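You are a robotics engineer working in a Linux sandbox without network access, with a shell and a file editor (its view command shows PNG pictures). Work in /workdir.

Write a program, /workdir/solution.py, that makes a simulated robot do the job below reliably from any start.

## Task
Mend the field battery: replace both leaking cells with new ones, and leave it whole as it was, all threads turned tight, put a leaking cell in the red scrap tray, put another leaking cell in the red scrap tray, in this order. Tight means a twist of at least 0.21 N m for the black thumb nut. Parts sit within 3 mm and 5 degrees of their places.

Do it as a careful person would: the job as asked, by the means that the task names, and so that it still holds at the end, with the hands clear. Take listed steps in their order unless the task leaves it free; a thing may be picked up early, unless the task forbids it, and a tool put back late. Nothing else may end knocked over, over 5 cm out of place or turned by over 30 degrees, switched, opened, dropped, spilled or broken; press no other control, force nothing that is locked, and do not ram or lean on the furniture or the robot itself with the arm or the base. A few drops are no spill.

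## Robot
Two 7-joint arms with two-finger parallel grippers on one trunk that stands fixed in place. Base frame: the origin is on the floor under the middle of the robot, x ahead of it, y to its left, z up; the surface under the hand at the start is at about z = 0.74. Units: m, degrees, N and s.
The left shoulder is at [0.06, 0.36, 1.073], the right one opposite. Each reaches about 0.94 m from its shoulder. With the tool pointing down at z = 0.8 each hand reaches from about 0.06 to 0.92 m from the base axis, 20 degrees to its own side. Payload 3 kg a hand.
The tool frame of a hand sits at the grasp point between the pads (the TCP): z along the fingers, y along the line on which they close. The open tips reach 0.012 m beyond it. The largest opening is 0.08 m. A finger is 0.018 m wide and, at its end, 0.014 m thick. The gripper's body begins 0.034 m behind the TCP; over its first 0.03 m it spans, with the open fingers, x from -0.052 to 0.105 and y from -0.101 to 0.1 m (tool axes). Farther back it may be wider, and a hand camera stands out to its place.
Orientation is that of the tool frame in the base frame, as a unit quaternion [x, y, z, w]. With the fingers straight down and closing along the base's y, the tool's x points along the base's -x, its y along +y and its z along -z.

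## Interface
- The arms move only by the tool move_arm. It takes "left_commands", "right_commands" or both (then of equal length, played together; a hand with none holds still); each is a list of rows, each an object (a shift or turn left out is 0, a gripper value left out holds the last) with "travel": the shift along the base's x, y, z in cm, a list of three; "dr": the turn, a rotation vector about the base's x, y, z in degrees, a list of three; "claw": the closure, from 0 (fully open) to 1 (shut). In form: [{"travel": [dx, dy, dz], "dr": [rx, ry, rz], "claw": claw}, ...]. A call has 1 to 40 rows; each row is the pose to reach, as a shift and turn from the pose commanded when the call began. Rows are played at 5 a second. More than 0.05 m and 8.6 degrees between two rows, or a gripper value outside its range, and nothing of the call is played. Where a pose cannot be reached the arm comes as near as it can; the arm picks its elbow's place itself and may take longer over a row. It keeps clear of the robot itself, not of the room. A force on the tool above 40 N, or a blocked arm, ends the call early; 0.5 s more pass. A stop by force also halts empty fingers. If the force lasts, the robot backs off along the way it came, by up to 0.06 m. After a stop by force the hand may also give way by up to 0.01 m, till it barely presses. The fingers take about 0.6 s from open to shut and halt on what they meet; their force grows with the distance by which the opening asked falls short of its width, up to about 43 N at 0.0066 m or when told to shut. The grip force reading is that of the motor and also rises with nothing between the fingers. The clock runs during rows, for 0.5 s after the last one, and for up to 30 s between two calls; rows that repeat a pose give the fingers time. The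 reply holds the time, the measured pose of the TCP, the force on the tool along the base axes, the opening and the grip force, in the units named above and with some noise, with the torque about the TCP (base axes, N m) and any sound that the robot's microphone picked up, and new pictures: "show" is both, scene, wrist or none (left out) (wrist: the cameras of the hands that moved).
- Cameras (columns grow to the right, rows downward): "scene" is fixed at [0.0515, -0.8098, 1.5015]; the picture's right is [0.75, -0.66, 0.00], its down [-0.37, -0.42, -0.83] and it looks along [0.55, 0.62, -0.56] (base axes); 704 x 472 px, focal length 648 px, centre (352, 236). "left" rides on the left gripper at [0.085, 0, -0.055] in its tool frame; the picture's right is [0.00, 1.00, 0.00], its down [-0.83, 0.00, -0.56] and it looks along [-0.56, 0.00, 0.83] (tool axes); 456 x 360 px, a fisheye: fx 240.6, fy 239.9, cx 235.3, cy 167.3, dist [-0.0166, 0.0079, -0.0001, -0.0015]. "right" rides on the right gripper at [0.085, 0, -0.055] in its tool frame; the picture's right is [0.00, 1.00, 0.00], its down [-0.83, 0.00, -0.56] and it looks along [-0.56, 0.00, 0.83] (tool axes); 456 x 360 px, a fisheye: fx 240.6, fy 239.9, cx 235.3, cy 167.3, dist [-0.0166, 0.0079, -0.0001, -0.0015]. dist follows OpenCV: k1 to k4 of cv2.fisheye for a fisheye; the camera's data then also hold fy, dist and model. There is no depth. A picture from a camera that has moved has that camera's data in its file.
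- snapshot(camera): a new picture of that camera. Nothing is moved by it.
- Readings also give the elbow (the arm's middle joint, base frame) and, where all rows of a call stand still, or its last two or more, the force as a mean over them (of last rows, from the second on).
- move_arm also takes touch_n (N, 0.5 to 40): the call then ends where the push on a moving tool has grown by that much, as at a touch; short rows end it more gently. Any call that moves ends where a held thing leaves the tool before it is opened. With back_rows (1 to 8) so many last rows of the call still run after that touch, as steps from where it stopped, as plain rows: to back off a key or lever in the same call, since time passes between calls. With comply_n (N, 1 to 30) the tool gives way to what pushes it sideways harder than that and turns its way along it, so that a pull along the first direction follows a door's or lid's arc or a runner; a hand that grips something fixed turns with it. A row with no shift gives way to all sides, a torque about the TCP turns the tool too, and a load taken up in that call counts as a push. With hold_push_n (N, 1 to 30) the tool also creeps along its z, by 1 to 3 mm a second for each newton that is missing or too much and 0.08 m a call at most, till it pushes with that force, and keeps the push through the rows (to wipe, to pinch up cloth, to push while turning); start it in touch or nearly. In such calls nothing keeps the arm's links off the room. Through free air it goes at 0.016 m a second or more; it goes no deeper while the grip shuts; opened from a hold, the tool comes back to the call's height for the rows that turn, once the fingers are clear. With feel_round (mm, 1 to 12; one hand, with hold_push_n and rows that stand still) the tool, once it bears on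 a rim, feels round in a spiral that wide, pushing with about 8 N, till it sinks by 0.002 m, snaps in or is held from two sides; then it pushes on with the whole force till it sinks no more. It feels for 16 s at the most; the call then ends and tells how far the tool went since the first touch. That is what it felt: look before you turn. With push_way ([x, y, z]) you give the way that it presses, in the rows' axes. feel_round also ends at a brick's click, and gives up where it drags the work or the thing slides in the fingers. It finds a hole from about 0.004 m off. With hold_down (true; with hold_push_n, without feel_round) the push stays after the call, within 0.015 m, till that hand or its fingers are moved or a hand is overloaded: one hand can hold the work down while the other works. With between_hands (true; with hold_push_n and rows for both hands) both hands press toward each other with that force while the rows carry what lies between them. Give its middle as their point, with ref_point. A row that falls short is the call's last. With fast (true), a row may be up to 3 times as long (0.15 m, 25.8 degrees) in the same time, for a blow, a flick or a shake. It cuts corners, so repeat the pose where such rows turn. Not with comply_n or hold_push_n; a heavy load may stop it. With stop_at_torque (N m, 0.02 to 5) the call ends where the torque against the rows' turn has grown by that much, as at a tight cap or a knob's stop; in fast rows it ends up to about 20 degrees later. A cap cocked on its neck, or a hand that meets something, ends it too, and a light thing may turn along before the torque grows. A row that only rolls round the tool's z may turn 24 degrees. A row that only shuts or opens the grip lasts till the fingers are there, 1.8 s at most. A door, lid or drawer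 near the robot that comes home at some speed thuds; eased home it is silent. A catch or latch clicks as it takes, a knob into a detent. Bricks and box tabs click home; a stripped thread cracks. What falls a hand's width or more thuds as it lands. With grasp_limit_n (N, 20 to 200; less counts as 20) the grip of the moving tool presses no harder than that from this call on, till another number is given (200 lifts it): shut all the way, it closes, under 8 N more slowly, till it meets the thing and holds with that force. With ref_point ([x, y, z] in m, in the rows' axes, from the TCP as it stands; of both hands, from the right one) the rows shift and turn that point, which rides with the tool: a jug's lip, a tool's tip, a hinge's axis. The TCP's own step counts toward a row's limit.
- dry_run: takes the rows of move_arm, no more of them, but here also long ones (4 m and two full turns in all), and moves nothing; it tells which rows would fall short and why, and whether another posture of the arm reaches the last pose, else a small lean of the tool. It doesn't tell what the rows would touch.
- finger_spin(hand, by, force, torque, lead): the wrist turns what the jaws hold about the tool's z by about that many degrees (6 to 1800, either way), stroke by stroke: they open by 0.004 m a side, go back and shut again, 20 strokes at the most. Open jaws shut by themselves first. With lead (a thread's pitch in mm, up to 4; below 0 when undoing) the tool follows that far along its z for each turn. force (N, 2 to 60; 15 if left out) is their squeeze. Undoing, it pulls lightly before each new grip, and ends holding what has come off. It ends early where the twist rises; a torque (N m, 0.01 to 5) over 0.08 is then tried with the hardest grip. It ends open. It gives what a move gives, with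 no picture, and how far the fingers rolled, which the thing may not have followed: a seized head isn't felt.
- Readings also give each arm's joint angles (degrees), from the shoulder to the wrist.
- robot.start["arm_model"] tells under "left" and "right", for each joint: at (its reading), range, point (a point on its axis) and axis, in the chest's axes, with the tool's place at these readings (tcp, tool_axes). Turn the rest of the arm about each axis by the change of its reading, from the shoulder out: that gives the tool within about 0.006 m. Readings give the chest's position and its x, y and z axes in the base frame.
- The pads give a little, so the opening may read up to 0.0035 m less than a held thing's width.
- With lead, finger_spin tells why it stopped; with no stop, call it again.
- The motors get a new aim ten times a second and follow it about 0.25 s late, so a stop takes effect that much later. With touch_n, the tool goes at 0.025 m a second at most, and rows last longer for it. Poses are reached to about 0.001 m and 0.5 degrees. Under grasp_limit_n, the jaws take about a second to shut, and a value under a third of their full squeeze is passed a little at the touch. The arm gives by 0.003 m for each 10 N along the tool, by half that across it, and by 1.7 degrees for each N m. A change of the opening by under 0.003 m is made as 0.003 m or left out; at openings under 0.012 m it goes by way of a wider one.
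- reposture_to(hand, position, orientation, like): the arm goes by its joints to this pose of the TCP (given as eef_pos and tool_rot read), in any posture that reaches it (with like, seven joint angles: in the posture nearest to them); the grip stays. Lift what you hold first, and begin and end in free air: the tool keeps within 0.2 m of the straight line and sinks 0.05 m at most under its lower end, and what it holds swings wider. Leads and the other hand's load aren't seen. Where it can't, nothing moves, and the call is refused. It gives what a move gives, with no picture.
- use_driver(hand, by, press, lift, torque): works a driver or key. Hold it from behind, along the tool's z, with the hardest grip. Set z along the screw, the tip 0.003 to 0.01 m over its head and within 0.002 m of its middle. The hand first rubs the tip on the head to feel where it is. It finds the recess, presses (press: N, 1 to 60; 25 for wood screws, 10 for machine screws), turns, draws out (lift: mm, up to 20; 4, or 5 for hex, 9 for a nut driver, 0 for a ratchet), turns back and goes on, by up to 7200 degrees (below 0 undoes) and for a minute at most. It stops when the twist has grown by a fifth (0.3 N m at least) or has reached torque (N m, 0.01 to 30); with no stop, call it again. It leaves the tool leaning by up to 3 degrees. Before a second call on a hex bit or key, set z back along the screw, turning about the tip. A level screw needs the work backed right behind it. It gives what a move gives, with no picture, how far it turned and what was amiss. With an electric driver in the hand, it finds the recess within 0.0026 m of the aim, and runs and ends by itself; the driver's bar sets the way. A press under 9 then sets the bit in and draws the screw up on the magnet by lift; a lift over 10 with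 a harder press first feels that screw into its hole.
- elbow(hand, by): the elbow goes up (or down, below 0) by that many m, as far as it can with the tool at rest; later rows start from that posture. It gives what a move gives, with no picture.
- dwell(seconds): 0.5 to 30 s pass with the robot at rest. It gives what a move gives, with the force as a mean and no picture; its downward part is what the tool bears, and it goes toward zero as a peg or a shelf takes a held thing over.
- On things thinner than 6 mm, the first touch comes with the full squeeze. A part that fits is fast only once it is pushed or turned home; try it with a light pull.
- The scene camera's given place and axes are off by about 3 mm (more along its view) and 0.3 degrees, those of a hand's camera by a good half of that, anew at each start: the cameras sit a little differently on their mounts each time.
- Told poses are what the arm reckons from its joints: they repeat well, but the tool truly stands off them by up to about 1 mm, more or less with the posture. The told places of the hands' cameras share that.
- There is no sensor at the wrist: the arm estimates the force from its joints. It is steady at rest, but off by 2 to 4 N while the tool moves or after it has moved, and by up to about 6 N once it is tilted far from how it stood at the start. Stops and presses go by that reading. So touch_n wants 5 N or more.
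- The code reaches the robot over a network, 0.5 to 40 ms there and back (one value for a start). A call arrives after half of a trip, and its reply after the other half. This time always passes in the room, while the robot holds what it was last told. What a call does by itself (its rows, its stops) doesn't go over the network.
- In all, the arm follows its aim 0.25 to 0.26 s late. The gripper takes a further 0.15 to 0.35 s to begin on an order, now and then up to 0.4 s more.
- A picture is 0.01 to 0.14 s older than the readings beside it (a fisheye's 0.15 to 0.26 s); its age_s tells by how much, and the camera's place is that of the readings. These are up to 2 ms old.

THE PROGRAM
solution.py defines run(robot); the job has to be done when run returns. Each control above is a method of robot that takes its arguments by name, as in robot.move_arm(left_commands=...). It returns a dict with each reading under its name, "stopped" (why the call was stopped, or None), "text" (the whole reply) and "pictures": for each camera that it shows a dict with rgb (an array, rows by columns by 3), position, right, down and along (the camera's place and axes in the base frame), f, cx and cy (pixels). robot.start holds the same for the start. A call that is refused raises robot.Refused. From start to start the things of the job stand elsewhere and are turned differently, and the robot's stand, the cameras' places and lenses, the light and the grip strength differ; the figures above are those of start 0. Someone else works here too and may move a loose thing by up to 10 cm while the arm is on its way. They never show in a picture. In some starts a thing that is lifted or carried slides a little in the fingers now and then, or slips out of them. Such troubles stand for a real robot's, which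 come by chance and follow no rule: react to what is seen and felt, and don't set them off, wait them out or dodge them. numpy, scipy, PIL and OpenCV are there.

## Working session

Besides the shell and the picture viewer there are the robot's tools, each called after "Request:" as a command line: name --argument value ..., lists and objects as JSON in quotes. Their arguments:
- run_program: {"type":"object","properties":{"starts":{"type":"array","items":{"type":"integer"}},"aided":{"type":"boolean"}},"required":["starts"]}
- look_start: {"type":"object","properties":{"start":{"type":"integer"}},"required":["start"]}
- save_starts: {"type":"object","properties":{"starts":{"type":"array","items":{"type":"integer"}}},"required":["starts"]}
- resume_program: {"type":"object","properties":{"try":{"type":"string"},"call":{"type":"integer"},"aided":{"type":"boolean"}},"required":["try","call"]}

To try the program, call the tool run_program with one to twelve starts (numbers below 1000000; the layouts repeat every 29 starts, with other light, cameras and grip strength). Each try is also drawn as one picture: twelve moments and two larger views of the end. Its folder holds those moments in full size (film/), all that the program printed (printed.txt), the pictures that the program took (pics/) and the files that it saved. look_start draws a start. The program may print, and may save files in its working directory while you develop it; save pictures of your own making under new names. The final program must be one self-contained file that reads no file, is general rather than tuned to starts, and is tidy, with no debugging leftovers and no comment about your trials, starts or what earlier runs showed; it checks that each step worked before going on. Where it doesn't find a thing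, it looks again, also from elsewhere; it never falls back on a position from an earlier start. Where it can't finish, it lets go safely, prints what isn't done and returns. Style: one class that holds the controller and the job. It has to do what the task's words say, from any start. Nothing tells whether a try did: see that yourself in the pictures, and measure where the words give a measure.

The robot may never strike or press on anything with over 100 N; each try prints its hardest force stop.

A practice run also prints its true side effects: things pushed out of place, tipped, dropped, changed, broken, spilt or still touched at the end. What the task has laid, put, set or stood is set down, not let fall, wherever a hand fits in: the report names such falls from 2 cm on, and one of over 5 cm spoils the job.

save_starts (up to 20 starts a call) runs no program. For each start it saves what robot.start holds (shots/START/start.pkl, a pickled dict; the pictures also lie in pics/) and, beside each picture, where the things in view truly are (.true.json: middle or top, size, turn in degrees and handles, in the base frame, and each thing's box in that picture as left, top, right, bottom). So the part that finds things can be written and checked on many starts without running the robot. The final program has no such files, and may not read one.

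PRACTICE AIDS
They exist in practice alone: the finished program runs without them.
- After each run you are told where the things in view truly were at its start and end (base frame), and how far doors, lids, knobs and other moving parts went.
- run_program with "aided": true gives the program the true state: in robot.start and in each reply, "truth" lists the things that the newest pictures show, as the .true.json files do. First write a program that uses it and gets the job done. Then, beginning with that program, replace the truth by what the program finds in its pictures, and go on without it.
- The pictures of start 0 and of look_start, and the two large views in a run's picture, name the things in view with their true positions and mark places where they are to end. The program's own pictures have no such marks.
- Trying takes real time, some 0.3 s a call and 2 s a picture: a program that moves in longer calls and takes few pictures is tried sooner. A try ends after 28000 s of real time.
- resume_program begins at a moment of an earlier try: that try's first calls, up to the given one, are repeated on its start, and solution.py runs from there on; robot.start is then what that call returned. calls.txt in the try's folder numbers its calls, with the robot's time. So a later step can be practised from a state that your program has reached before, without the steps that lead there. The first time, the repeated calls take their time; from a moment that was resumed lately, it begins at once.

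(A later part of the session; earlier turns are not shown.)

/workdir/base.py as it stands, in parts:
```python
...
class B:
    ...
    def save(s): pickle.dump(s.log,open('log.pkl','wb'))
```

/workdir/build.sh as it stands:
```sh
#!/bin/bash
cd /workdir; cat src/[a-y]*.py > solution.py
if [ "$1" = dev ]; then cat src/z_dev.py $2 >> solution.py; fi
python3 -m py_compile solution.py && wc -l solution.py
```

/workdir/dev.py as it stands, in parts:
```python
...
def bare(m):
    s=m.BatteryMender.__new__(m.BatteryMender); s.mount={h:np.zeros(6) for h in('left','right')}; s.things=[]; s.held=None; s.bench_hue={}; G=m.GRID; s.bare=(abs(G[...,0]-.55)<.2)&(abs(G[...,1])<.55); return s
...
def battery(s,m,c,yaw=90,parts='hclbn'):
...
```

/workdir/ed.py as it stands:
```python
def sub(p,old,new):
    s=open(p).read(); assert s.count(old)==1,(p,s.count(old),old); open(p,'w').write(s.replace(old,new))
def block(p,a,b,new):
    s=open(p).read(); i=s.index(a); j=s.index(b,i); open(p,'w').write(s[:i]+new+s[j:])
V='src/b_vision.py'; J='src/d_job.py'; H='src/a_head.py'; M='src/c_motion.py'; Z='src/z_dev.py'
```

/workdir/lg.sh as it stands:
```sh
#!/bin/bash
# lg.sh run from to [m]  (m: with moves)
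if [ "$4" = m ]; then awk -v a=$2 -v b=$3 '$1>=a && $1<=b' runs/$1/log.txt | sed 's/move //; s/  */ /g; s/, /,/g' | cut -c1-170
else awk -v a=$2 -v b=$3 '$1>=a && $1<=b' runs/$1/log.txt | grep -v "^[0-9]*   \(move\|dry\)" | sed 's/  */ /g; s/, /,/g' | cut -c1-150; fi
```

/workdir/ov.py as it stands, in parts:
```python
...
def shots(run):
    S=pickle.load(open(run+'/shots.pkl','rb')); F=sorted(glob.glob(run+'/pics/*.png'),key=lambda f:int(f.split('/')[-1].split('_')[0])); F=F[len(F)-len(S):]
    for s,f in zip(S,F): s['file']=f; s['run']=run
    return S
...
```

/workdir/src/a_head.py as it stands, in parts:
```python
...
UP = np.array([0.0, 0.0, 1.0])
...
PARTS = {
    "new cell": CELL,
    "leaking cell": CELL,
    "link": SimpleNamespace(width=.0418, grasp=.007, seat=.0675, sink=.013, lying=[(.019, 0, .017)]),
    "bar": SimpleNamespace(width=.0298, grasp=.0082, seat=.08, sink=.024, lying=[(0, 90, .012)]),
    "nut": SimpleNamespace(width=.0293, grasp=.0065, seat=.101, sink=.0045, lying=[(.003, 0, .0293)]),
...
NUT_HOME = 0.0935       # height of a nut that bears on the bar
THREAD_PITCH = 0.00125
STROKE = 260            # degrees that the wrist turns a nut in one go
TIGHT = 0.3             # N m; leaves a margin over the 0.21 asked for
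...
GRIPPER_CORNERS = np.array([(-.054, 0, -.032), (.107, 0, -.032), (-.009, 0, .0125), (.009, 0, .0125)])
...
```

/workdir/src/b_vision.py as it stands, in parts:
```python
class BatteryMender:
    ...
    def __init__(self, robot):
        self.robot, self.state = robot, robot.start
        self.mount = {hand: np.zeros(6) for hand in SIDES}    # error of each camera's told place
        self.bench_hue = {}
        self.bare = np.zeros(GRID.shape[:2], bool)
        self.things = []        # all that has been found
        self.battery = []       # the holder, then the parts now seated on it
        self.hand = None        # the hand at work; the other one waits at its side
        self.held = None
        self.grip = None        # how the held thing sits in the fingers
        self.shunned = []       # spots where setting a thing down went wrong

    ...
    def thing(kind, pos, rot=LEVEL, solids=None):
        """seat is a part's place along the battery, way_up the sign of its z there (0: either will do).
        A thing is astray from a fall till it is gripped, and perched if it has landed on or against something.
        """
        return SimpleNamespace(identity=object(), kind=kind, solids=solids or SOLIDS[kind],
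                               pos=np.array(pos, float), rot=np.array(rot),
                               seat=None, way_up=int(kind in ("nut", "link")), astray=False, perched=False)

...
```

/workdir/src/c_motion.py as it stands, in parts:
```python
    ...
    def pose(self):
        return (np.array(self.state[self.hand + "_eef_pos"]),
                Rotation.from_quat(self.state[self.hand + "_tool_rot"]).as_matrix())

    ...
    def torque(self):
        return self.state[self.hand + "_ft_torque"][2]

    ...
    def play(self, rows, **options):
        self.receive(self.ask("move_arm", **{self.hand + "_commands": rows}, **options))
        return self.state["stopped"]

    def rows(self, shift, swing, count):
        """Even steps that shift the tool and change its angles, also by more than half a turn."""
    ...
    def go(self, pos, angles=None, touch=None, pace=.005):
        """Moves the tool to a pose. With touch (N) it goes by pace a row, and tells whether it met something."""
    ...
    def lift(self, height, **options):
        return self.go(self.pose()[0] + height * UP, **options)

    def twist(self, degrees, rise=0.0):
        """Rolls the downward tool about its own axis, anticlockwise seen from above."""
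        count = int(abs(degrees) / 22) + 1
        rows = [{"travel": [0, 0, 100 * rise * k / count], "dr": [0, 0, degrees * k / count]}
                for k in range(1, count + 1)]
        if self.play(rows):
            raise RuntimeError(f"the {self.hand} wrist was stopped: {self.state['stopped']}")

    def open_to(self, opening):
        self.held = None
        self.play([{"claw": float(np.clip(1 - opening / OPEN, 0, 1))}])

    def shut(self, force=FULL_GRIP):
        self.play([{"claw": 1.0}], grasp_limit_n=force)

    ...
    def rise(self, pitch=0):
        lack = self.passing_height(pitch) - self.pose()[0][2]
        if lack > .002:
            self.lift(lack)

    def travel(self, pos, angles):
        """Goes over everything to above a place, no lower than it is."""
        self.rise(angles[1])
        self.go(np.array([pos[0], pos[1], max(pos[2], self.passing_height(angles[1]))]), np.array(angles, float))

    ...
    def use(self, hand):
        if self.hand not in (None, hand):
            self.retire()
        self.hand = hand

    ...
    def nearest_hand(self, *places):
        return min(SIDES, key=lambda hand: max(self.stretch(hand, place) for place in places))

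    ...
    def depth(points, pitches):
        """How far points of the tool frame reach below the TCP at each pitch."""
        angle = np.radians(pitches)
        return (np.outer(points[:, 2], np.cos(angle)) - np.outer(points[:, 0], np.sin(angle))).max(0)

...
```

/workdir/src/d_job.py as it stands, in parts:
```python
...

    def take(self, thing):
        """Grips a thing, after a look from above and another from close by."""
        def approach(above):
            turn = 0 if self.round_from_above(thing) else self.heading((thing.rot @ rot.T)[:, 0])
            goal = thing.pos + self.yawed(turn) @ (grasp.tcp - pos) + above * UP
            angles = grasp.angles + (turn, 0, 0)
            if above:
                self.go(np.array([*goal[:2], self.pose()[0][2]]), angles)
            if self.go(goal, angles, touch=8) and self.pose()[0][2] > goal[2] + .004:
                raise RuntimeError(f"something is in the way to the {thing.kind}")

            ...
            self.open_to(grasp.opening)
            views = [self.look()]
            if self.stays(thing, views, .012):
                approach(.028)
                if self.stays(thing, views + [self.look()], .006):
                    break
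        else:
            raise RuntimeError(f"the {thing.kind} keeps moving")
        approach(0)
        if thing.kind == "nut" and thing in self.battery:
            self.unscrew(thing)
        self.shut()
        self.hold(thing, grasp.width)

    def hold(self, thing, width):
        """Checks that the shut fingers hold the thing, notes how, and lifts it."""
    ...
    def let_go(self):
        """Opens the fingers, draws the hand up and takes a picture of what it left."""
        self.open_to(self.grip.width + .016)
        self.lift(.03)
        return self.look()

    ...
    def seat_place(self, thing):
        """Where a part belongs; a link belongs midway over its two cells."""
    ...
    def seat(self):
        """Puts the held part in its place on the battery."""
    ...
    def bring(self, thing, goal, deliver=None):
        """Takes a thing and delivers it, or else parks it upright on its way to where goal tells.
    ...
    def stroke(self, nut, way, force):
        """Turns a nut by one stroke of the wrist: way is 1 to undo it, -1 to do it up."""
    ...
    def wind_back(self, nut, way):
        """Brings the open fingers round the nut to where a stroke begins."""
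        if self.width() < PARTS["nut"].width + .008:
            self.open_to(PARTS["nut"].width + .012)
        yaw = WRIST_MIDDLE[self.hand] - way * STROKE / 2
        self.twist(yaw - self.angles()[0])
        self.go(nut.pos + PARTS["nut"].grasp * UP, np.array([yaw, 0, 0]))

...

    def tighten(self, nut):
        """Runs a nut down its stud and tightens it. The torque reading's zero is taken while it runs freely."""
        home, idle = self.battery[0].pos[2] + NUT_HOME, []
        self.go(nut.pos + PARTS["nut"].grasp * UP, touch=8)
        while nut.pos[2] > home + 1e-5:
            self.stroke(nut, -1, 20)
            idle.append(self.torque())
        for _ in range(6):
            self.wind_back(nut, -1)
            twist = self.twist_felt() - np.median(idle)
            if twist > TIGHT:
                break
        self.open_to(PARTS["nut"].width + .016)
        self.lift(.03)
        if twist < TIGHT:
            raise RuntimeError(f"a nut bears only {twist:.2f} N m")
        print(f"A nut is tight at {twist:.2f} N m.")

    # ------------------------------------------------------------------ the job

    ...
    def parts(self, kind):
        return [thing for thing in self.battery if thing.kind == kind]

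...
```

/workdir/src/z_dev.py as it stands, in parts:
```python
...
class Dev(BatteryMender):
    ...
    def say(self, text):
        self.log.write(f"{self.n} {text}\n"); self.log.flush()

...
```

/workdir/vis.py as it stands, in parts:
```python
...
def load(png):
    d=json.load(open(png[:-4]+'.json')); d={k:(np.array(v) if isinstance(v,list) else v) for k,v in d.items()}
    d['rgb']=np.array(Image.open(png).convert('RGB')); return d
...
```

```bash
cd /workdir && cp -r src src_025
cat > mkres.py <<'E'
# python3 mkres.py runs/X SHOT : x_res.py restores the model as it stood at that picture
import sys,pickle,base64,zlib,numpy as np
S=pickle.load(open(sys.argv[1]+'/shots.pkl','rb')); s=S[int(sys.argv[2])]
d=dict(things=[{k:(v.tolist() if isinstance(v,(np.ndarray,np.generic)) else v) for k,v in t.items() if k not in('identity','solids')} for t in s['things']],battery=s['battery'],hand=s['hand'],
       mount={h:v.tolist() for h,v in s['mount'].items()},hue={h:v.tolist() for h,v in s['hue'].items()},bare=np.load(sys.argv[1]+'/bare.npy').tolist())
open('x_res.py','w').write(f'''

import base64, zlib
SAVED = pickle.loads(zlib.decompress(base64.b64decode({base64.b64encode(zlib.compress(pickle.dumps(d)))!r})))


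class Res(Dev):
    def run(self):
        for d in SAVED["things"]:
            t = self.thing(d["kind"], d["pos"], d["rot"]); t.seat, t.way_up, t.astray, t.perched = d["seat"], d["way_up"], d["astray"], d["perched"]
            self.things.append(t)
        self.battery = [self.things[i] for i in SAVED["battery"]]; self.hand = SAVED["hand"]; self.bare = np.array(SAVED["bare"])
        self.mount = {{h: np.array(v) for h, v in SAVED["mount"].items()}}; self.bench_hue = {{h: np.array(v) for h, v in SAVED["hue"].items()}}
        self.tray = self.all("tray")[0]
        try:
            self.exp()
        except Exception:
            self.say(traceback.format_exc()); print(traceback.format_exc()[-600:])
        finally:
            pickle.dump([{{**s, "things": [vars(t) for t in s["things"]]}} for s in self.shots], open("shots.pkl", "wb"))
            np.save("bare.npy", self.bare)

    def all(self, kind, loose=False):
        return [t for t in self.things if t.kind == kind and not (loose and t in self.battery)]

    def tell(self, tag=""):
        T = self.robot.snapshot(camera=self.hand)["truth"]; p = self.pose()[0]
        n = min([t for t in T if "nut" in t["name"]], key=lambda t: np.linalg.norm(t["centre"] - p), default={{}})
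        b = [t for t in T if "bar" in t["name"]]
        print(tag, f"T {{self.torque():.2f}} nut {{n.get('yaw')}} {{n.get('foot_top_z')}} bar {{b[0]['foot_top_z'] if b else ''}}", flush=True)


def run(robot):
    Exp(robot).run()
''')
print('call',s['n'],'held',s['held'])
E
python3 - <<'E'
from ed import *
sub(J,'''    def take(self, thing):
        """Grips a thing, after a look from above and another from close by."""
''','''    def reach(self, thing):
        """Brings the open fingers round a thing, after a look from above and another from close by."""
''')
sub(J,'''        approach(0)
        if thing.kind == "nut" and thing in self.battery:
''','''        approach(0)
        return grasp

    def take(self, thing):
        grasp = self.reach(thing)
        if thing.kind == "nut" and thing in self.battery:
''')
block(J,'    def tighten(self, nut):','    # ------------------------------------------------------------------ the job','''    def run_down(self, nut):
        """Spins a nut down till it is just short of the bar. Running freely, it gives the torque reading's zero."""
        idle = []
        self.go(nut.pos + PARTS["nut"].grasp * UP, touch=8)
        for _ in range(int((nut.pos[2] - self.battery[0].pos[2] - NUT_HOME) / THREAD_PITCH * 360 / STROKE)):
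            self.stroke(nut, -1, 20)
            idle.append(self.torque())
        self.idle_torque[self.hand] = np.median(idle)
        self.let_go()

    def tighten(self, nut):
        """Turns a nut that has been run down till it has twice borne the full twist."""
        self.use(self.nearest_hand(nut.pos))
        self.reach(nut)
        twists = []
        while len(twists) < 9 and np.sum(np.array(twists) > TIGHT) < 2:
            self.wind_back(nut, -1)
            twists.append(self.twist_felt() - self.idle_torque[self.hand])
        nut.pos[2] = self.battery[0].pos[2] + NUT_HOME
        self.let_go()
        if sorted(twists)[-2] <= TIGHT:
            raise RuntimeError(f"a nut bears only {twists[-1]:.2f} N m")
        print(f"A nut is tight at {twists[-1]:.2f} N m.")

''')
sub(V,'''        self.shunned = []''','''        self.idle_torque = {}   # what each wrist reads while a nut runs freely
        self.shunned = []''')
E
python3 mkres.py runs/025_start23 160
cat > x_exp.py <<'E'


class Exp(Res):
    def twist_felt(self):
        r = super().twist_felt(); self.tell(f"   round {r - self.idle_torque[self.hand]:.2f}"); return r

    def exp(self):
        self.grip = SimpleNamespace(width=.0293)
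        a = self.parts("nut")[0]; b = self.all("nut", True)[0]
        self.tell("start")
        self.run_down(a); self.tell("a down")
        self.bring(b, lambda: self.seat_place(b), lambda: (self.seat(), self.tell("b on"), self.run_down(b))); self.tell("b down")
        self.tighten(b); self.tell("b tight")
        self.tighten(a); self.tell("a tight")
        self.tighten(b); self.tell("b tight")
E
./build.sh dev "x_res.py x_exp.py"
```

```text
call 679 held None
1528 solution.py
```

Request:
resume_program --try "runs/025_start23" --call 679 --aided true

```text
start 23: the program ran to its end; ended at 1282 s after 241 calls; force stops 0; side effects: none; picture: runs/027_start23/film.png
truly, at the start (base frame, m): blue dry cell middle [0.635, 0.165, 0.778], turned -90.0 degrees; blue dry cell middle [0.635, 0.119, 0.778], turned -90.0 degrees; blue dry cell middle [0.424, -0.24, 0.77], turned -52.0 degrees; blue dry cell middle [0.713, -0.212, 0.776], turned -120.0 degrees; blue dry cell middle [0.635, -0.019, 0.778], turned -90.0 degrees; blue dry cell middle [0.635, -0.065, 0.778], turned -90.0 degrees; yellow cell link middle [0.635, 0.142, 0.819], turned -90.0 degrees; yellow cell link middle [0.635, 0.05, 0.819], turned -90.0 degrees; yellow cell link middle [0.635, -0.042, 0.819], turned -90.0 degrees; clamp bar middle [0.635, 0.05, 0.82], turned -90.0 degrees; black thumb nut middle [0.635, 0.21, 0.833], turned -90.0 degrees; black thumb nut middle [0.635, -0.11, 0.833], turned -90.0 degrees; leaking cell middle [0.635, 0.073, 0.778], turned -90.0 degrees; leaking cell middle [0.635, 0.027, 0.778], turned -90.0 degrees; cells scrap top [0.623, 0.373, 0.744], turned -118.0 degrees; red scrap tray middle [0.623, 0.373, 0.76], turned -118.0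 degrees
truly, at the end (base frame, m): blue dry cell middle [0.631, 0.167, 0.778], turned -89.0 degrees; blue dry cell middle [0.632, 0.12, 0.778], turned -89.0 degrees; blue dry cell middle [0.632, 0.075, 0.778], turned -81.0 degrees; blue dry cell middle [0.633, 0.028, 0.778], turned -89.0 degrees; blue dry cell middle [0.633, -0.018, 0.778], turned -90.0 degrees; blue dry cell middle [0.633, -0.064, 0.778], turned -89.0 degrees; yellow cell link middle [0.632, 0.144, 0.819], turned -89.0 degrees; yellow cell link middle [0.633, 0.052, 0.819], turned -90.0 degrees; yellow cell link middle [0.633, -0.04, 0.819], turned -90.0 degrees; clamp bar middle [0.633, 0.051, 0.82], turned -90.0 degrees; black thumb nut middle [0.631, 0.212, 0.833], turned 93.0 degrees; black thumb nut middle [0.633, -0.108, 0.833], turned 55.0 degrees; leaking cell middle [0.735, 0.268, 0.77], turned -139.0 degrees; leaking cell middle [0.495, 0.463, 0.77], turned -45.0 degrees; cells scrap top [0.623, 0.373, 0.744], turned -118.0 degrees; spare cell block middle [0.698, -0.24, 0.755], turned -120.0 degrees
start T 0.10 nut 171.0 [0.833, 0.848] bar [0.814, 0.826]
a down T 0.22 nut -112.0 [0.826, 0.841] bar [0.814, 0.826]
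b on T -0.02 nut -146.0 [0.833, 0.848] bar [0.814, 0.826]
b down T -0.07 nut -65.0 [0.826, 0.841] bar [0.814, 0.826]
   round 0.16 T 0.16 nut 136.0 [0.826, 0.841] bar [0.814, 0.826]
   round 0.45 T 0.39 nut 61.0 [0.825, 0.84] bar [0.813, 0.826]
   round 0.55 T 0.60 nut 57.0 [0.825, 0.84] bar [0.813, 0.826]
A nut is tight at 0.55 N m.
b tight T 0.07 nut 57.0 [0.825, 0.84] bar [0.813, 0.826]
   round 0.43 T 0.58 nut 102.0 [0.826, 0.841] bar [0.813, 0.826]
   round 0.47 T 0.59 nut 93.0 [0.826, 0.841] bar [0.813, 0.826]
A nut is tight at 0.47 N m.
a tight T 0.04 nut 93.0 [0.826, 0.841] bar [0.813, 0.826]
   round 0.42 T 0.34 nut 56.0 [0.825, 0.84] bar [0.813, 0.826]
   round 0.41 T 0.31 nut 55.0 [0.825, 0.84] bar [0.813, 0.826]
A nut is tight at 0.41 N m.
b tight T -0.19 nut 55.0 [0.825, 0.84] bar [0.813, 0.826]
```

```bash
cd /workdir && ./lg.sh 025_start23 270 316 | cut -c1-130; python3 ov.py runs/025_start23 v/a.png 3 1.2 52r 53r 54r 55r 56r 61
```

```text
272 look #50
272 fit holder 0.81 at [0.6351,0.0507,0.74] h90.0 up 1.0 moved [0.1,-0.0,0.0] 
272 fit leaking cell 0.82 at [0.6351,0.0732,0.7783] h-0.1 up 1.0 moved [0.0,-0.6,0.0] err [0.1,0.2,0.3] tilt 0
275 look #51
275 fit holder 0.74 at [0.6353,0.0506,0.74] h89.9 up 1.0 moved [0.2,-0.2,0.0] 
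275 fit leaking cell 0.62 at [0.6352,0.0733,0.7783] h-0.2 up 1.0 moved [-0.2,0.3,0.0] err [0.2,0.3,0.3] tilt 0
278 look #52
278 fit leaking cell 0.53 at [0.6352,0.0732,0.7786] h-0.2 up 1.0 moved [0.0,-0.1,0.3] err [0.2,0.2,0.6] tilt 0
280 !! take: the leaking cell slipped out of the fingers
280 recover leaking cell [left] t467.0
285 look #53
288 look #54
291 look #55
294 look #56
297 look #57
299 look #58
303 look #59
305 look #60
305 fit holder 0.75 at [0.6351,0.0501,0.74] h90.0 up 1.0 moved [-0.2,-0.5,0.0] 
305 fit leaking cell 0.88 at [0.4947,0.4633,0.7705] h45.3 up -1.0 moved [-0.6,-0.7,0.0] err [-0.3,0.3,0.5] tilt 180
305 fit bar 0.66 at [0.4483,0.0489,0.746] h89.6 up 1.0 moved [-0.2,0.2,0.0] err [0.3,0.9,0.0] tilt 0
305 fit nut 0.91 at [0.5298,-0.112,0.7475] h-150.2 up 1.0 moved [0.4,0.7,0.0] err [-0.2,-0.0,-0.5] tilt 0
305 fit nut 0.94 at [0.5285,0.1918,0.7475] h-30.4 up 1.0 moved [-0.4,0.0,0.0] err [0.5,0.8,-0.5] tilt 0
305 fit tray 0.62 at [0.6233,0.3764,0.76] h63.8 up 1.0 moved [-1.0,0.5,0.0] 
305 fit new cell 0.96 at [0.4235,-0.2412,0.7704] h0.0 up 1.0 moved [-0.4,0.5,-1.6] err [-0.5,-1.2,0.4] tilt 0
305 fit new cell 0.68 at [0.7126,-0.2122,0.7755] h0.0 up -1.0 moved [-0.2,0.2,0.6] err [-0.4,-0.2,-0.5] tilt 180
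305 fit link 0.85 at [0.4161,0.3198,0.7465] h98.1 up 1.0 moved [-0.5,-1.0,0.0] err [0.1,-0.2,-0.0] tilt 0
305 fit leaking cell 0.50 at [0.636,0.0736,0.7773] h90.0 up 1.0 moved [0.9,0.5,-1.0] err [9.0,-1.4,-16.7] tilt 20
305 seated leaking cell True err [8.1,-1.9,-15.7] tilt 20
306 take leaking cell [left] t499.3
307 grasp [0.0,0.0,26.0] [-90.0,0.0,0.0] w0.0328 o0.057 easy True merit 0.049 0.0s
310 look #61
310 fit holder 0.74 at [0.635,0.0504,0.74] h90.0 up 1.0 moved [-0.1,0.3,0.0] 
310 fit leaking cell 0.44 at [0.6351,0.0742,0.7783] h90.0 up 1.0 moved [0.1,0.8,0.0] err [8.1,-0.8,-15.7] tilt 20
313 look #62
313 fit holder 0.59 at [0.635,0.0506,0.74] h89.9 up 1.0 moved [-0.0,0.2,0.0] 
313 fit leaking cell 0.40 at [0.635,0.0745,0.7783] h89.9 up 1.0 moved [-0.1,0.1,0.0] err [8.0,-0.5,-15.7] tilt 20
314 !! take: something is in the way to the leaking cell
314 recover leaking cell [left] t508.4
```

View /workdir/v/a.png

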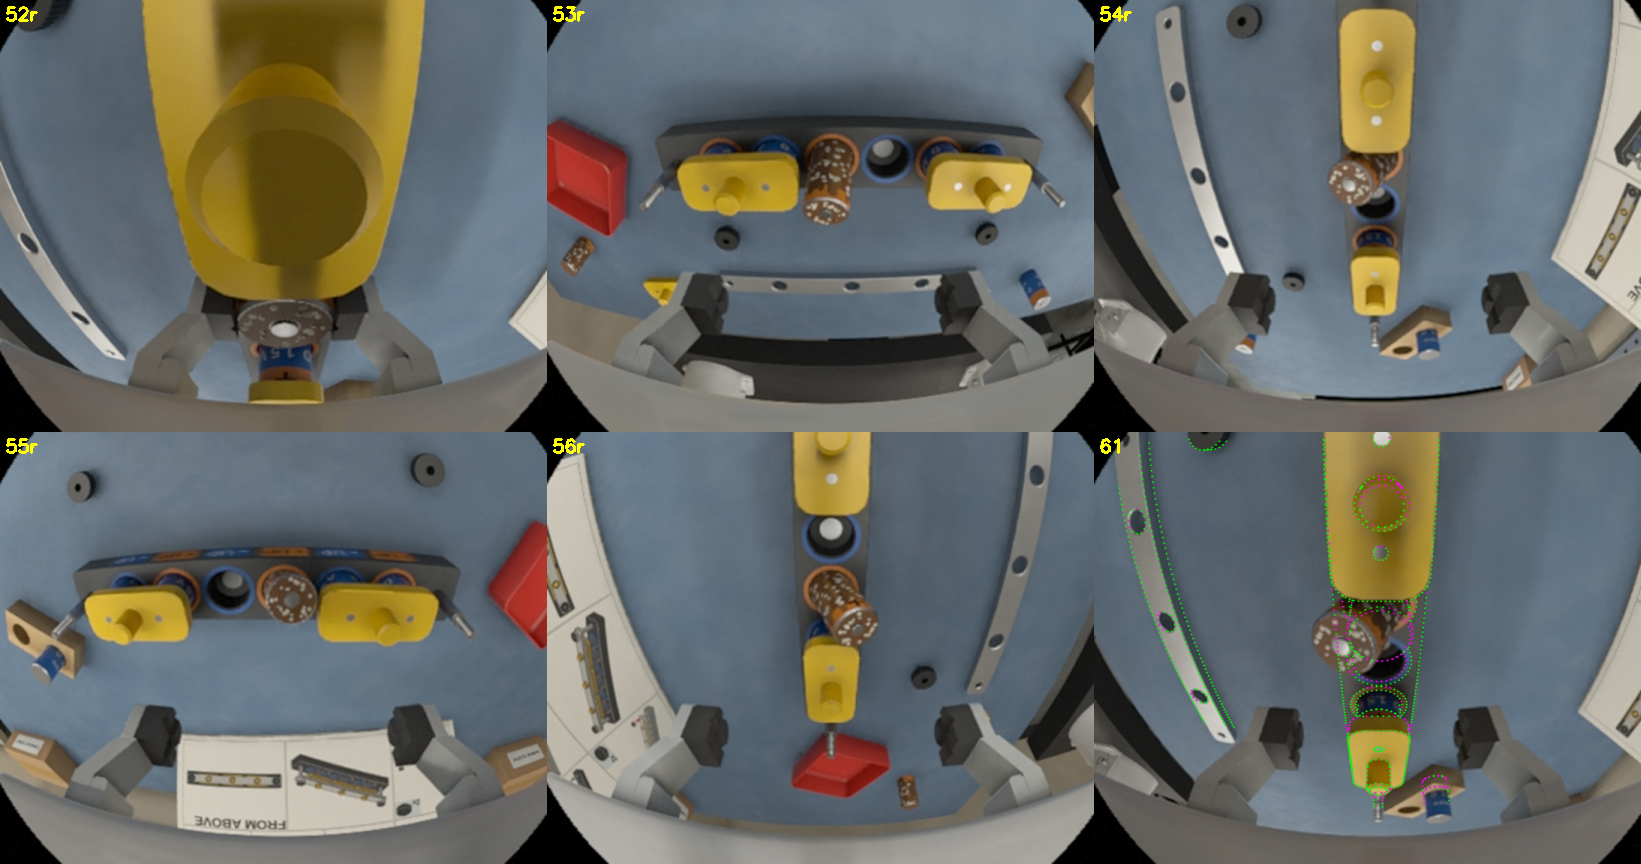

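```bash
cd /workdir && ./lg.sh 025_start19 535 546 m | cut -c1-170; python3 mkres.py runs/025_start19 133
cat > x_exp.py <<'E'


class Exp(Res):
    def where(self, tag):
        T = self.robot.snapshot(camera=self.hand)["truth"]
        print(tag, self.pose()[0], self.state[self.hand + "_wrist_force"], [(t["centre"], t["yaw"], t["tilt"]) for t in T if "bar" in t["name"]], self.state["stopped"])

    def exp(self):
        bar = self.all("bar")[0]
        self.rise(); self.shut()
        for pitch, push in ((20, 5), (0, 5), (40, 8)):
            low = self.depth(GRIPPER_CORNERS[2:], [pitch])[0]
            self.travel(bar.pos + (0, .046, 0), (0, pitch, 0)); self.where("above")
            self.go(bar.pos + (0, .046, .006 + low + .01), touch=8)
            self.lift(-.02, touch=6, pace=.002); self.where("touch")
            self.play(self.rows(np.array([-.03, 0, 0]), np.zeros(3), 10), hold_push_n=push, push_way=[0, 0, -1]); self.where("dragged")
            self.lift(.03)
            bar.pos = bar.pos + (-.03, 0, 0)
E
./build.sh dev "x_res.py x_exp.py"
```

```text
535 look #122
535 fit holder 0.71 at [0.5833,-0.0496,0.74] h90.3 up 1.0 moved [0.7,-0.2,0.0] 
535 fit leaking cell 0.79 at [0.4301,0.3537,0.7705] h0.4 up -1.0 moved [0.3,0.9,0.0] err [-2.9,-0.3,0.5] tilt 180
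535 fit leaking cell 0.72 at [0.494,0.4479,0.7705] h-0.8 up 1.0 moved [0.1,0.4,0.0] err [-4.0,-0.1,0.5] tilt 0
535 fit nut 0.82 at [0.4738,-0.1598,0.7475] h-150.5 up 1.0 moved [-6.0,-0.3,0.0] err [0.8,1.2,-0.5] tilt 0
535 fit nut 0.82 at [0.4788,0.0323,0.7475] h-20.0 up 1.0 moved [-0.1,-0.6,0.0] err [-1.2,0.3,-0.5] tilt 0
535 fit tray 0.58 at [0.5473,0.2417,0.76] h74.3 up 1.0 moved [-1.7,-0.0,0.0] err [-2.7,4.7,0.0] tilt 0
535 fit bar 0.02 at [0.5852,-0.0499,0.8169] h90.3 up 1.0 moved [1.9,-0.3,-3.1] err [72.2,10.1,70.9] tilt 180
535 seated bar False err [64.6,10.5,103.5] tilt 180
535 search bar True 0.81 [0.5124,-0.0594,0.746] up 1.00 err [-0.6,0.6,-0.0] tilt 180 5.8s
536 l t813.6 10r [-26.06,21.93,-0.02] -> [0.3796,0.48,1.0201] [-0.2,-0.1,0.0] F[0.4,0.2,0.3] T0.04 w0.0799 j7 -2.3 
536 take bar [right] t813.6
537 r t816.9 13r [13.19,42.02,-8.01] -> [0.5123,-0.0592,0.9396] [-3.3,-0.1,-0.1] F[0.2,-0.2,0.1] T0.0 w0.0799 j7 3.3 
538 look #123
538 fit bar 0.80 at [0.5121,-0.0594,0.746] h86.5 up 1.0 moved [-0.3,-0.1,0.0] err [-0.9,0.6,-0.0] tilt 180
538 search bar False 0.81 [0.5121,-0.0594,0.746] up 1.00 err [-0.9,0.6,-0.0] tilt 180 0.2s
539 grasp [0.0,0.0,12.0] [86.0,-15.0,0.0] w0.0298 o0.054 easy False merit -0.644 0.1s
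540 r t820.5 13r [-0.02,-0.02,-6.52] -> [0.512,-0.0595,0.8747] [86.2,-14.9,0.1] F[1.0,1.2,-0.3] T0.1 w0.0799 j7 -97.8 
541 r t821.6 1r [] 0.3275 -> [0.512,-0.0593,0.8745] [86.3,-14.9,0.1] F[1.3,1.2,-0.6] T0.12 w0.054 j7 -97.8 
542 look #124
542 fit bar 0.91 at [0.5127,-0.0599,0.746] h86.4 up 1.0 moved [0.7,-0.4,0.0] err [-0.3,0.1,-0.0] tilt 180
542 search bar False 0.91 [0.5127,-0.0599,0.746] up 1.00 err [-0.3,0.1,-0.0] tilt 180 0.2s
543 r t822.9 2r [0.07,-0.06,0.0] -> [0.5122,-0.06,0.8746] [86.3,-14.9,0.1] F[1.1,1.2,-0.5] T0.13 w0.054 j7 -97.9 
544 r t827.1 18r [0.05,0.01,-8.84] {'touch_n': 8} -> [0.5134,-0.0603,0.7969] [86.4,-14.9,-0.3] F[0.4,-0.8,0.7] T0.03 w0.054 j7 -108.5 ["stopped in row 18 (right hand): th
544 !! take: something is in the way to the bar
544 recover bar [right] t827.1
545 r t827.8 1r [] 0.32500000000000007 -> [0.5136,-0.0603,0.7971] [86.3,-15.0,-0.0] F[-0.1,-0.7,0.5] T-0.01 w0.054 j7 -108.3 
546 r t828.9 3r [0.0,0.0,7.73] -> [0.5129,-0.0605,0.8735] [86.3,-14.9,0.1] F[0.1,0.4,-0.3] T0.17 w0.054 j7 -98.8 
call 573 held None
1531 solution.py
```

Request:
resume_program --try "runs/025_start19" --call 573 --aided true

```text
start 19: the program ran to its end; ended at 910 s after 27 calls; force stops 0; side effects: none; picture: runs/028_start19/film.png
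truly, at the start (base frame, m): blue dry cell middle [0.585, 0.065, 0.778], turned -90.0 degrees; blue dry cell middle [0.585, 0.019, 0.778], turned -90.0 degrees; blue dry cell middle [0.625, -0.298, 0.77], turned 98.0 degrees; blue dry cell middle [0.477, -0.309, 0.776], turned -72.0 degrees; blue dry cell middle [0.585, -0.119, 0.778], turned -90.0 degrees; blue dry cell middle [0.585, -0.165, 0.778], turned -90.0 degrees; yellow cell link middle [0.585, 0.042, 0.819], turned -90.0 degrees; yellow cell link middle [0.585, -0.05, 0.819], turned -90.0 degrees; yellow cell link middle [0.585, -0.142, 0.819], turned -90.0 degrees; clamp bar middle [0.585, -0.05, 0.82], turned -90.0 degrees; black thumb nut middle [0.585, 0.11, 0.833], turned -90.0 degrees; black thumb nut middle [0.585, -0.21, 0.833], turned -90.0 degrees; leaking cell middle [0.585, -0.027, 0.778], turned -90.0 degrees; leaking cell middle [0.585, -0.073, 0.778], turned -90.0 degrees; cells scrap top [0.55, 0.237, 0.744], turned -106.0 degrees; red scrap tray middle [0.55, 0.237, 0.76], turned -106.0 degrees
truly, at the end (base frame, m): blue dry cell middle [0.584, 0.064, 0.778], turned -90.0 degrees; blue dry cell middle [0.585, 0.018, 0.778], turned -93.0 degrees; blue dry cell middle [0.583, -0.028, 0.778], turned 100.0 degrees; blue dry cell middle [0.584, -0.074, 0.778], turned -86.0 degrees; blue dry cell middle [0.584, -0.12, 0.778], turned -90.0 degrees; blue dry cell middle [0.584, -0.166, 0.778], turned -90.0 degrees; yellow cell link middle [0.584, 0.041, 0.819], turned -90.0 degrees; yellow cell link middle [0.583, -0.051, 0.819], turned -88.0 degrees; yellow cell link middle [0.584, -0.142, 0.819], turned -90.0 degrees; clamp bar middle [0.513, -0.06, 0.746], turned -94.0 degrees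; black thumb nut middle [0.48, 0.032, 0.748], turned -101.0 degrees; black thumb nut middle [0.473, -0.161, 0.748], turned 124.0 degrees; leaking cell middle [0.498, 0.448, 0.77], turned -91.0 degrees; leaking cell middle [0.433, 0.354, 0.77], turned -90.0 degrees; cells scrap top [0.55, 0.237, 0.744], turned -106.0 degrees; cell holder middle [0.584, -0.051, 0.789], turned -90.0 degrees
above [ 0.5124 -0.0129  0.8751] [-0.5, -1.3, -0.1] [([0.513, -0.06, 0.746], -94.0, 180)] None
touch [ 0.5131 -0.0129  0.7889] [-0.9, -0.4, 2.6] [([0.513, -0.06, 0.746], -94.0, 180)] stopped in row 3 (right hand): the force on the tool changed by as much as was asked; the commanded pose now lies on the row's line, as far along as the tool got
dragged [ 0.4824 -0.0133  0.7828] [0.6, -2.1, 1.0] [([0.513, -0.06, 0.746], -94.0, 180)] None
above [ 0.4825 -0.013   0.8753] [0.5, 0.2, -0.2] [([0.513, -0.06, 0.746], -94.0, 180)] None
touch [ 0.4823 -0.0126  0.7542] [0.1, -0.2, 0.8] [([0.513, -0.06, 0.746], -94.0, 180)] None
dragged [ 0.4553 -0.0129  0.7521] [7.4, -0.3, 4.5] [([0.513, -0.06, 0.746], -94.0, 180)] None
above [ 0.4528 -0.0129  0.8754] [-1.3, 0.2, 2.2] [([0.513, -0.06, 0.746], -94.0, 180)] None
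touch [ 0.4524 -0.0124  0.7573] [0.5, -1.3, 2.9] [([0.513, -0.06, 0.746], -94.0, 180)] None
dragged [ 0.4252 -0.0123  0.7549] [7.1, -1.5, 10.3] [([0.513, -0.06, 0.746], -94.0, 180)] None
```

```bash
cd /workdir && cat > x_exp.py <<'E'


class Exp(Res):
    def where(self, tag):
        T = self.robot.snapshot(camera=self.hand)["truth"]
        print(tag, self.pose()[0], self.state[self.hand + "_wrist_force"], [(t["centre"], t["yaw"], t["tilt"]) for t in T if "bar" in t["name"]], (self.state["stopped"] or "")[:20])
        return [t["centre"] for t in T if "bar" in t["name"]][0]

    def exp(self):
        bar = self.all("bar")[0]
        self.rise(); self.shut()
        for yaw, pitch, push in ((0, -20, 5), (180, 45, 5), (0, 0, 8)):
            low = self.depth(GRIPPER_CORNERS[2:], [pitch])[0]
            self.travel(bar.pos + (0, .046, 0), (yaw, pitch, 0))
            self.go(bar.pos + (0, .046, .006 + low + .01), touch=8)
            self.lift(-.02, touch=6, pace=.002); self.where("touch")
            self.play(self.rows(np.array([-.03, 0, 0]), np.zeros(3), 10), hold_push_n=push, push_way=[0, 0, -1]); bar.pos = np.array(self.where("dragged"))
            self.lift(.03)
E
./build.sh dev "x_res.py x_exp.py"
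```

```text
1531 solution.py
```

Request:
resume_program --try "runs/025_start19" --call 573 --aided true

```text
start 19: the program ran to its end; ended at 880 s after 5 calls; force stops 0; side effects: none; picture: runs/029_start19/film.png
truly, at the start (base frame, m): blue dry cell middle [0.585, 0.065, 0.778], turned -90.0 degrees; blue dry cell middle [0.585, 0.019, 0.778], turned -90.0 degrees; blue dry cell middle [0.625, -0.298, 0.77], turned 98.0 degrees; blue dry cell middle [0.477, -0.309, 0.776], turned -72.0 degrees; blue dry cell middle [0.585, -0.119, 0.778], turned -90.0 degrees; blue dry cell middle [0.585, -0.165, 0.778], turned -90.0 degrees; yellow cell link middle [0.585, 0.042, 0.819], turned -90.0 degrees; yellow cell link middle [0.585, -0.05, 0.819], turned -90.0 degrees; yellow cell link middle [0.585, -0.142, 0.819], turned -90.0 degrees; clamp bar middle [0.585, -0.05, 0.82], turned -90.0 degrees; black thumb nut middle [0.585, 0.11, 0.833], turned -90.0 degrees; black thumb nut middle [0.585, -0.21, 0.833], turned -90.0 degrees; leaking cell middle [0.585, -0.027, 0.778], turned -90.0 degrees; leaking cell middle [0.585, -0.073, 0.778], turned -90.0 degrees; cells scrap top [0.55, 0.237, 0.744], turned -106.0 degrees; red scrap tray middle [0.55, 0.237, 0.76], turned -106.0 degrees
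truly, at the end (base frame, m): blue dry cell middle [0.584, 0.064, 0.778], turned -90.0 degrees; blue dry cell middle [0.584, 0.018, 0.778], turned -90.0 degrees; blue dry cell middle [0.583, -0.028, 0.778], turned 100.0 degrees; blue dry cell middle [0.584, -0.074, 0.778], turned -86.0 degrees; blue dry cell middle [0.584, -0.12, 0.778], turned -90.0 degrees; blue dry cell middle [0.584, -0.166, 0.778], turned -90.0 degrees; yellow cell link middle [0.584, 0.041, 0.819], turned -90.0 degrees; yellow cell link middle [0.584, -0.051, 0.819], turned -89.0 degrees; yellow cell link middle [0.584, -0.142, 0.819], turned -90.0 degrees; clamp bar middle [0.513, -0.06, 0.746], turned -94.0 degrees; black thumb nut middle [0.48, 0.032, 0.748], turned -101.0 degrees; black thumb nut middle [0.473, -0.161, 0.748], turned 124.0 degrees; leaking cell middle [0.498, 0.448, 0.77], turned -91.0 degrees; leaking cell middle [0.433, 0.354, 0.77], turned -90.0 degrees; cells scrap top [0.55, 0.237, 0.744], turned -106.0 degrees; cell holder middle [0.584, -0.051, 0.789], turned -90.0 degrees
touch [ 0.5126 -0.012   0.7663] [0.8, 0.9, 1.3] [] stopped in row 9 (ri
Traceback (most recent call last):
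  File "solution.py", line 1495, in run
    self.exp()
    ~~~~~~~~^^
  File "solution.py", line 1529, in exp
    self.lift(-.02, touch=6, pace=.002); self.where("touch")
                                         ~~~~~~~~~~^^^^^^^^^
  File "solution.py", line 1520, in where
    return [t["centre"] for t in T if "bar" in t["name"]][0]
           ~~~~~~~~~~~~~~~~~~~~~~~~~~~~~~~~~~~~~~~~~~~~~~^^^
IndexError: list index out of range
```

```bash
cd /workdir && cat > x_exp.py <<'E'


class Exp(Res):
    def where(self):
        T = self.robot.snapshot(camera=self.hand)["truth"]
        print([(t["centre"], t["yaw"], t["tilt"]) for t in T if "bar" in t["name"] or "nut" in t["name"]])
        return [t["centre"] for t in T if "bar" in t["name"]][0]

    def exp(self):
        bar = self.all("bar")[0]
        self.rise(); self.shut()
        for yaw, pitch, push in ((0, -20, 5), (180, 45, 5), (0, 0, 8)):
            low = self.depth(GRIPPER_CORNERS[2:], [pitch])[0]
            self.travel(bar.pos + (0, .046, 0), (yaw, pitch, 0))
            self.go(bar.pos + (0, .046, .006 + low + .01), touch=8)
            self.lift(-.02, touch=6, pace=.002); print("touch", self.pose()[0])
            self.play(self.rows(np.array([-.03, 0, 0]), np.zeros(3), 10), hold_push_n=push, push_way=[0, 0, -1]); print("dragged", self.pose()[0], self.state[self.hand + "_wrist_force"])
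            self.travel(bar.pos + (0, 0, .2), (0, 0, 0))
            bar.pos = np.array(self.where())
E
./build.sh dev "x_res.py x_exp.py"
```

```text
1532 solution.py
```

Request:
resume_program --try "runs/025_start19" --call 573 --aided true

```text
start 19: the program ran to its end; ended at 920 s after 22 calls; force stops 0; side effects: none; picture: runs/030_start19/film.png
truly, at the start (base frame, m): blue dry cell middle [0.585, 0.065, 0.778], turned -90.0 degrees; blue dry cell middle [0.585, 0.019, 0.778], turned -90.0 degrees; blue dry cell middle [0.625, -0.298, 0.77], turned 98.0 degrees; blue dry cell middle [0.477, -0.309, 0.776], turned -72.0 degrees; blue dry cell middle [0.585, -0.119, 0.778], turned -90.0 degrees; blue dry cell middle [0.585, -0.165, 0.778], turned -90.0 degrees; yellow cell link middle [0.585, 0.042, 0.819], turned -90.0 degrees; yellow cell link middle [0.585, -0.05, 0.819], turned -90.0 degrees; yellow cell link middle [0.585, -0.142, 0.819], turned -90.0 degrees; clamp bar middle [0.585, -0.05, 0.82], turned -90.0 degrees; black thumb nut middle [0.585, 0.11, 0.833], turned -90.0 degrees; black thumb nut middle [0.585, -0.21, 0.833], turned -90.0 degrees; leaking cell middle [0.585, -0.027, 0.778], turned -90.0 degrees; leaking cell middle [0.585, -0.073, 0.778], turned -90.0 degrees; cells scrap top [0.55, 0.237, 0.744], turned -106.0 degrees; red scrap tray middle [0.55, 0.237, 0.76], turned -106.0 degrees
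truly, at the end (base frame, m): 
touch [ 0.5126 -0.012   0.7663]
dragged [ 0.4825 -0.0124  0.7614] [2.2, -0.2, 0.9]
[([0.507, -0.06, 0.746], -92.0, 180), ([0.479, 0.032, 0.748], -102.0, 0), ([0.473, -0.161, 0.748], 124.0, 0)]
touch [ 0.5071 -0.0138  0.7666]
dragged [ 0.4766 -0.0144  0.7632] [2.8, 3.0, -0.8]
[([0.503, -0.06, 0.746], -90.0, 180), ([0.473, 0.032, 0.748], -101.0, 0), ([0.473, -0.161, 0.748], 124.0, 0)]
touch [ 0.5035 -0.014   0.764 ]
dragged [ 0.4751 -0.0135  0.764 ] [4.8, -0.9, 7.2]
[]
Traceback (most recent call last):
  File "solution.py", line 1495, in run
    self.exp()
    ~~~~~~~~^^
  File "solution.py", line 1532, in exp
    bar.pos = np.array(self.where())
                       ~~~~~~~~~~^^
  File "solution.py", line 1520, in where
    return [t["centre"] for t in T if "bar" in t["name"]][0]
           ~~~~~~~~~~~~~~~~~~~~~~~~~~~~~~~~~~~~~~~~~~~~~~^^^
IndexError: list index out of range
```

```bash
cd /workdir && ls runs/030_start19/film runs/029_start19/film; python3 - <<'E'
import cv2,glob,numpy as np
fs=sorted(glob.glob('/workdir/runs/030_start19/film/*.png'))
im=cv2.imread(fs[0]); print(im.shape)
E
```

```text
runs/029_start19/film:
00_870s.png
01_870s.png
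02_870s.png
03_870s.png
04_870s.png
05_870s.png
06_880s.png
07_880s.png
08_880s.png
09_880s.png
10_880s.png
11_880s.png

runs/030_start19/film:
00_870s.png
01_870s.png
02_870s.png
03_918s.png
04_918s.png
05_918s.png
06_918s.png
07_918s.png
08_918s.png
09_920s.png
10_920s.png
11_920s.png
(400, 640, 3)
```

View /workdir/runs/029_start19/film.png

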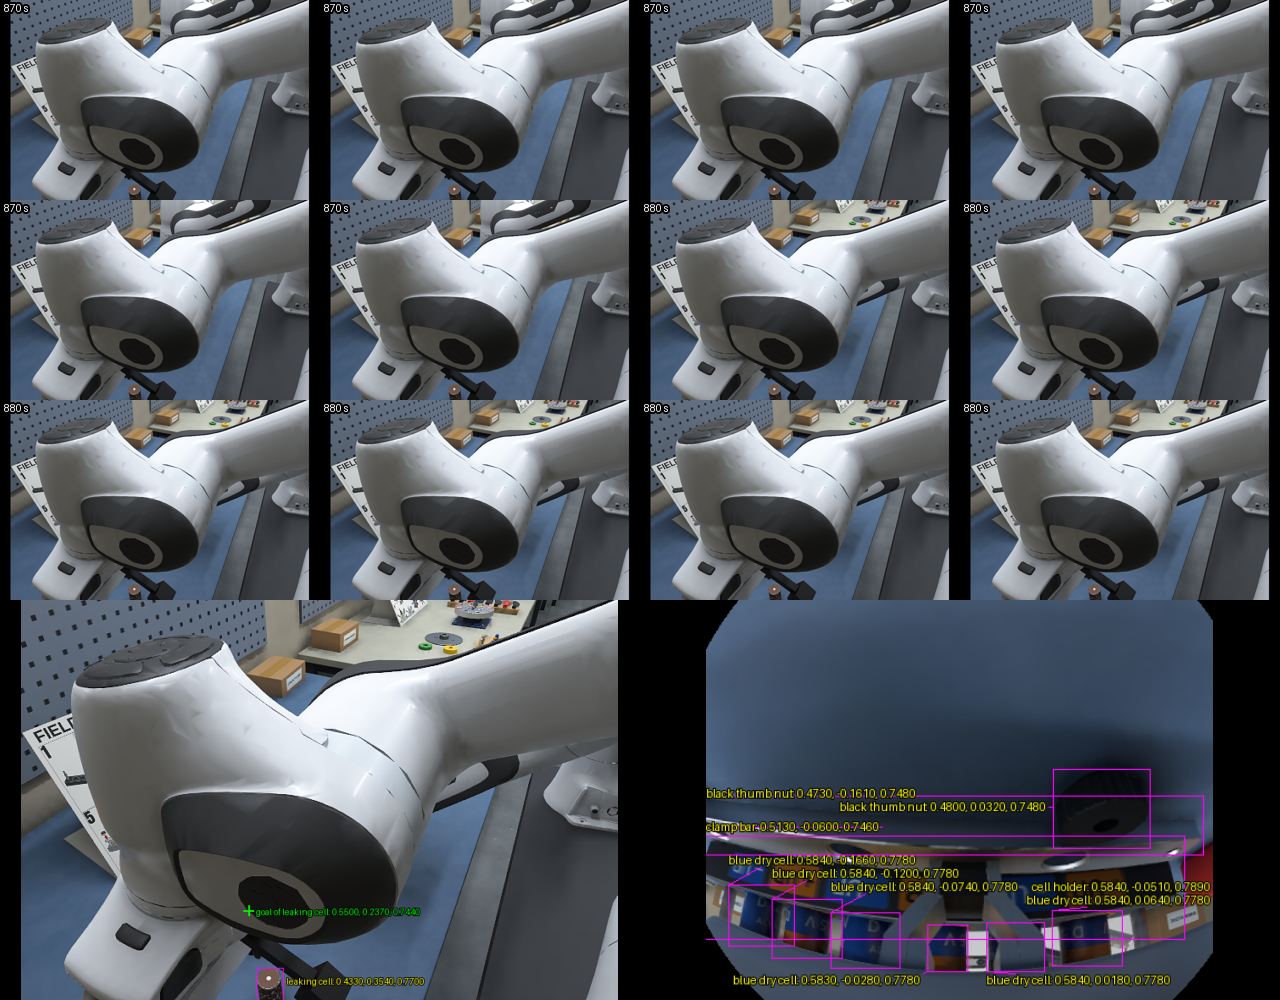

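```bash
cd /workdir && cat > x_exp.py <<'E'


class Exp(Res):
    def exp(self):
        h = self.battery[0]; stud = h.pos + h.rot @ (-.16 * np.sign(h.rot[1, 0]), 0, 0)
        self.rise(); self.open_to(.05)
        for yaw, xs in ((90, (.02, .03, .04, .05, .06)), (-90, (.02, .03, .04, .05, .06))):
            tool = self.tool((yaw, 0, 0))
            side = np.sign(tool[1, 0])
            self.travel(stud + (0, -.03, 0), (yaw, 0, 0))
            for x in xs:
                out = []
                for y in (0, .03, .06, .085, .1):
                    p = stud - tool @ (side * x, y, 0)
                    self.go(np.array([p[0], p[1], .812]), np.array([yaw, 0, 0]), touch=8, pace=.01)
                    hit = self.go(np.array([p[0], p[1], .76]), touch=5, pace=.003)
                    out.append(f"{1000 * (.838 - self.pose()[0][2]):.0f}" if hit else "--")
                    self.go(np.array([p[0], p[1], .815]))
                print(f"x {side * x:+.2f}:", " ".join(out), flush=True)
E
./build.sh dev "x_res.py x_exp.py"
```

```text
1532 solution.py
```

Request:
resume_program --try "runs/025_start19" --call 573

```text
start 19: the program ran to its end; ended at 1209 s after 154 calls; force stops 0; side effects: none; picture: runs/031_start19/film.png
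truly, at the start (base frame, m): blue dry cell middle [0.585, 0.065, 0.778], turned -90.0 degrees; blue dry cell middle [0.585, 0.019, 0.778], turned -90.0 degrees; blue dry cell middle [0.625, -0.298, 0.77], turned 98.0 degrees; blue dry cell middle [0.477, -0.309, 0.776], turned -72.0 degrees; blue dry cell middle [0.585, -0.119, 0.778], turned -90.0 degrees; blue dry cell middle [0.585, -0.165, 0.778], turned -90.0 degrees; yellow cell link middle [0.585, 0.042, 0.819], turned -90.0 degrees; yellow cell link middle [0.585, -0.05, 0.819], turned -90.0 degrees; yellow cell link middle [0.585, -0.142, 0.819], turned -90.0 degrees; clamp bar middle [0.585, -0.05, 0.82], turned -90.0 degrees; black thumb nut middle [0.585, 0.11, 0.833], turned -90.0 degrees; black thumb nut middle [0.585, -0.21, 0.833], turned -90.0 degrees; leaking cell middle [0.585, -0.027, 0.778], turned -90.0 degrees; leaking cell middle [0.585, -0.073, 0.778], turned -90.0 degrees; cells scrap top [0.55, 0.237, 0.744], turned -106.0 degrees; red scrap tray middle [0.55, 0.237, 0.76], turned -106.0 degrees
truly, at the end (base frame, m): blue dry cell middle [0.584, 0.064, 0.778], turned -90.0 degrees; blue dry cell middle [0.584, 0.018, 0.778], turned -90.0 degrees; blue dry cell middle [0.583, -0.028, 0.778], turned 100.0 degrees; blue dry cell middle [0.584, -0.074, 0.778], turned -86.0 degrees; blue dry cell middle [0.584, -0.119, 0.778], turned -90.0 degrees; blue dry cell middle [0.584, -0.166, 0.778], turned -89.0 degrees; yellow cell link middle [0.584, 0.041, 0.819], turned -90.0 degrees; yellow cell link middle [0.584, -0.051, 0.819], turned -89.0 degrees; yellow cell link middle [0.584, -0.142, 0.819], turned -89.0 degrees; clamp bar middle [0.513, -0.06, 0.746], turned -94.0 degrees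; black thumb nut middle [0.48, 0.032, 0.748], turned -101.0 degrees; black thumb nut middle [0.473, -0.161, 0.748], turned 124.0 degrees; leaking cell middle [0.498, 0.448, 0.77], turned -91.0 degrees; leaking cell middle [0.433, 0.354, 0.77], turned -90.0 degrees; cells scrap top [0.55, 0.237, 0.744], turned -106.0 degrees; spare cell block middle [0.487, -0.34, 0.755], turned -72.0 degrees
x -0.02: 36 35 35 36 47
x -0.03: 45 54 72 -- --
x -0.04: 45 -- -- -- --
x -0.05: 45 -- -- -- --
x -0.06: -- -- -- -- --
x +0.02: 35 34 34 35 44
x +0.03: 51 61 54 -- 74
x +0.04: 56 74 -- -- --
x +0.05: 72 74 -- -- --
x +0.06: 73 74 56 -- --
```

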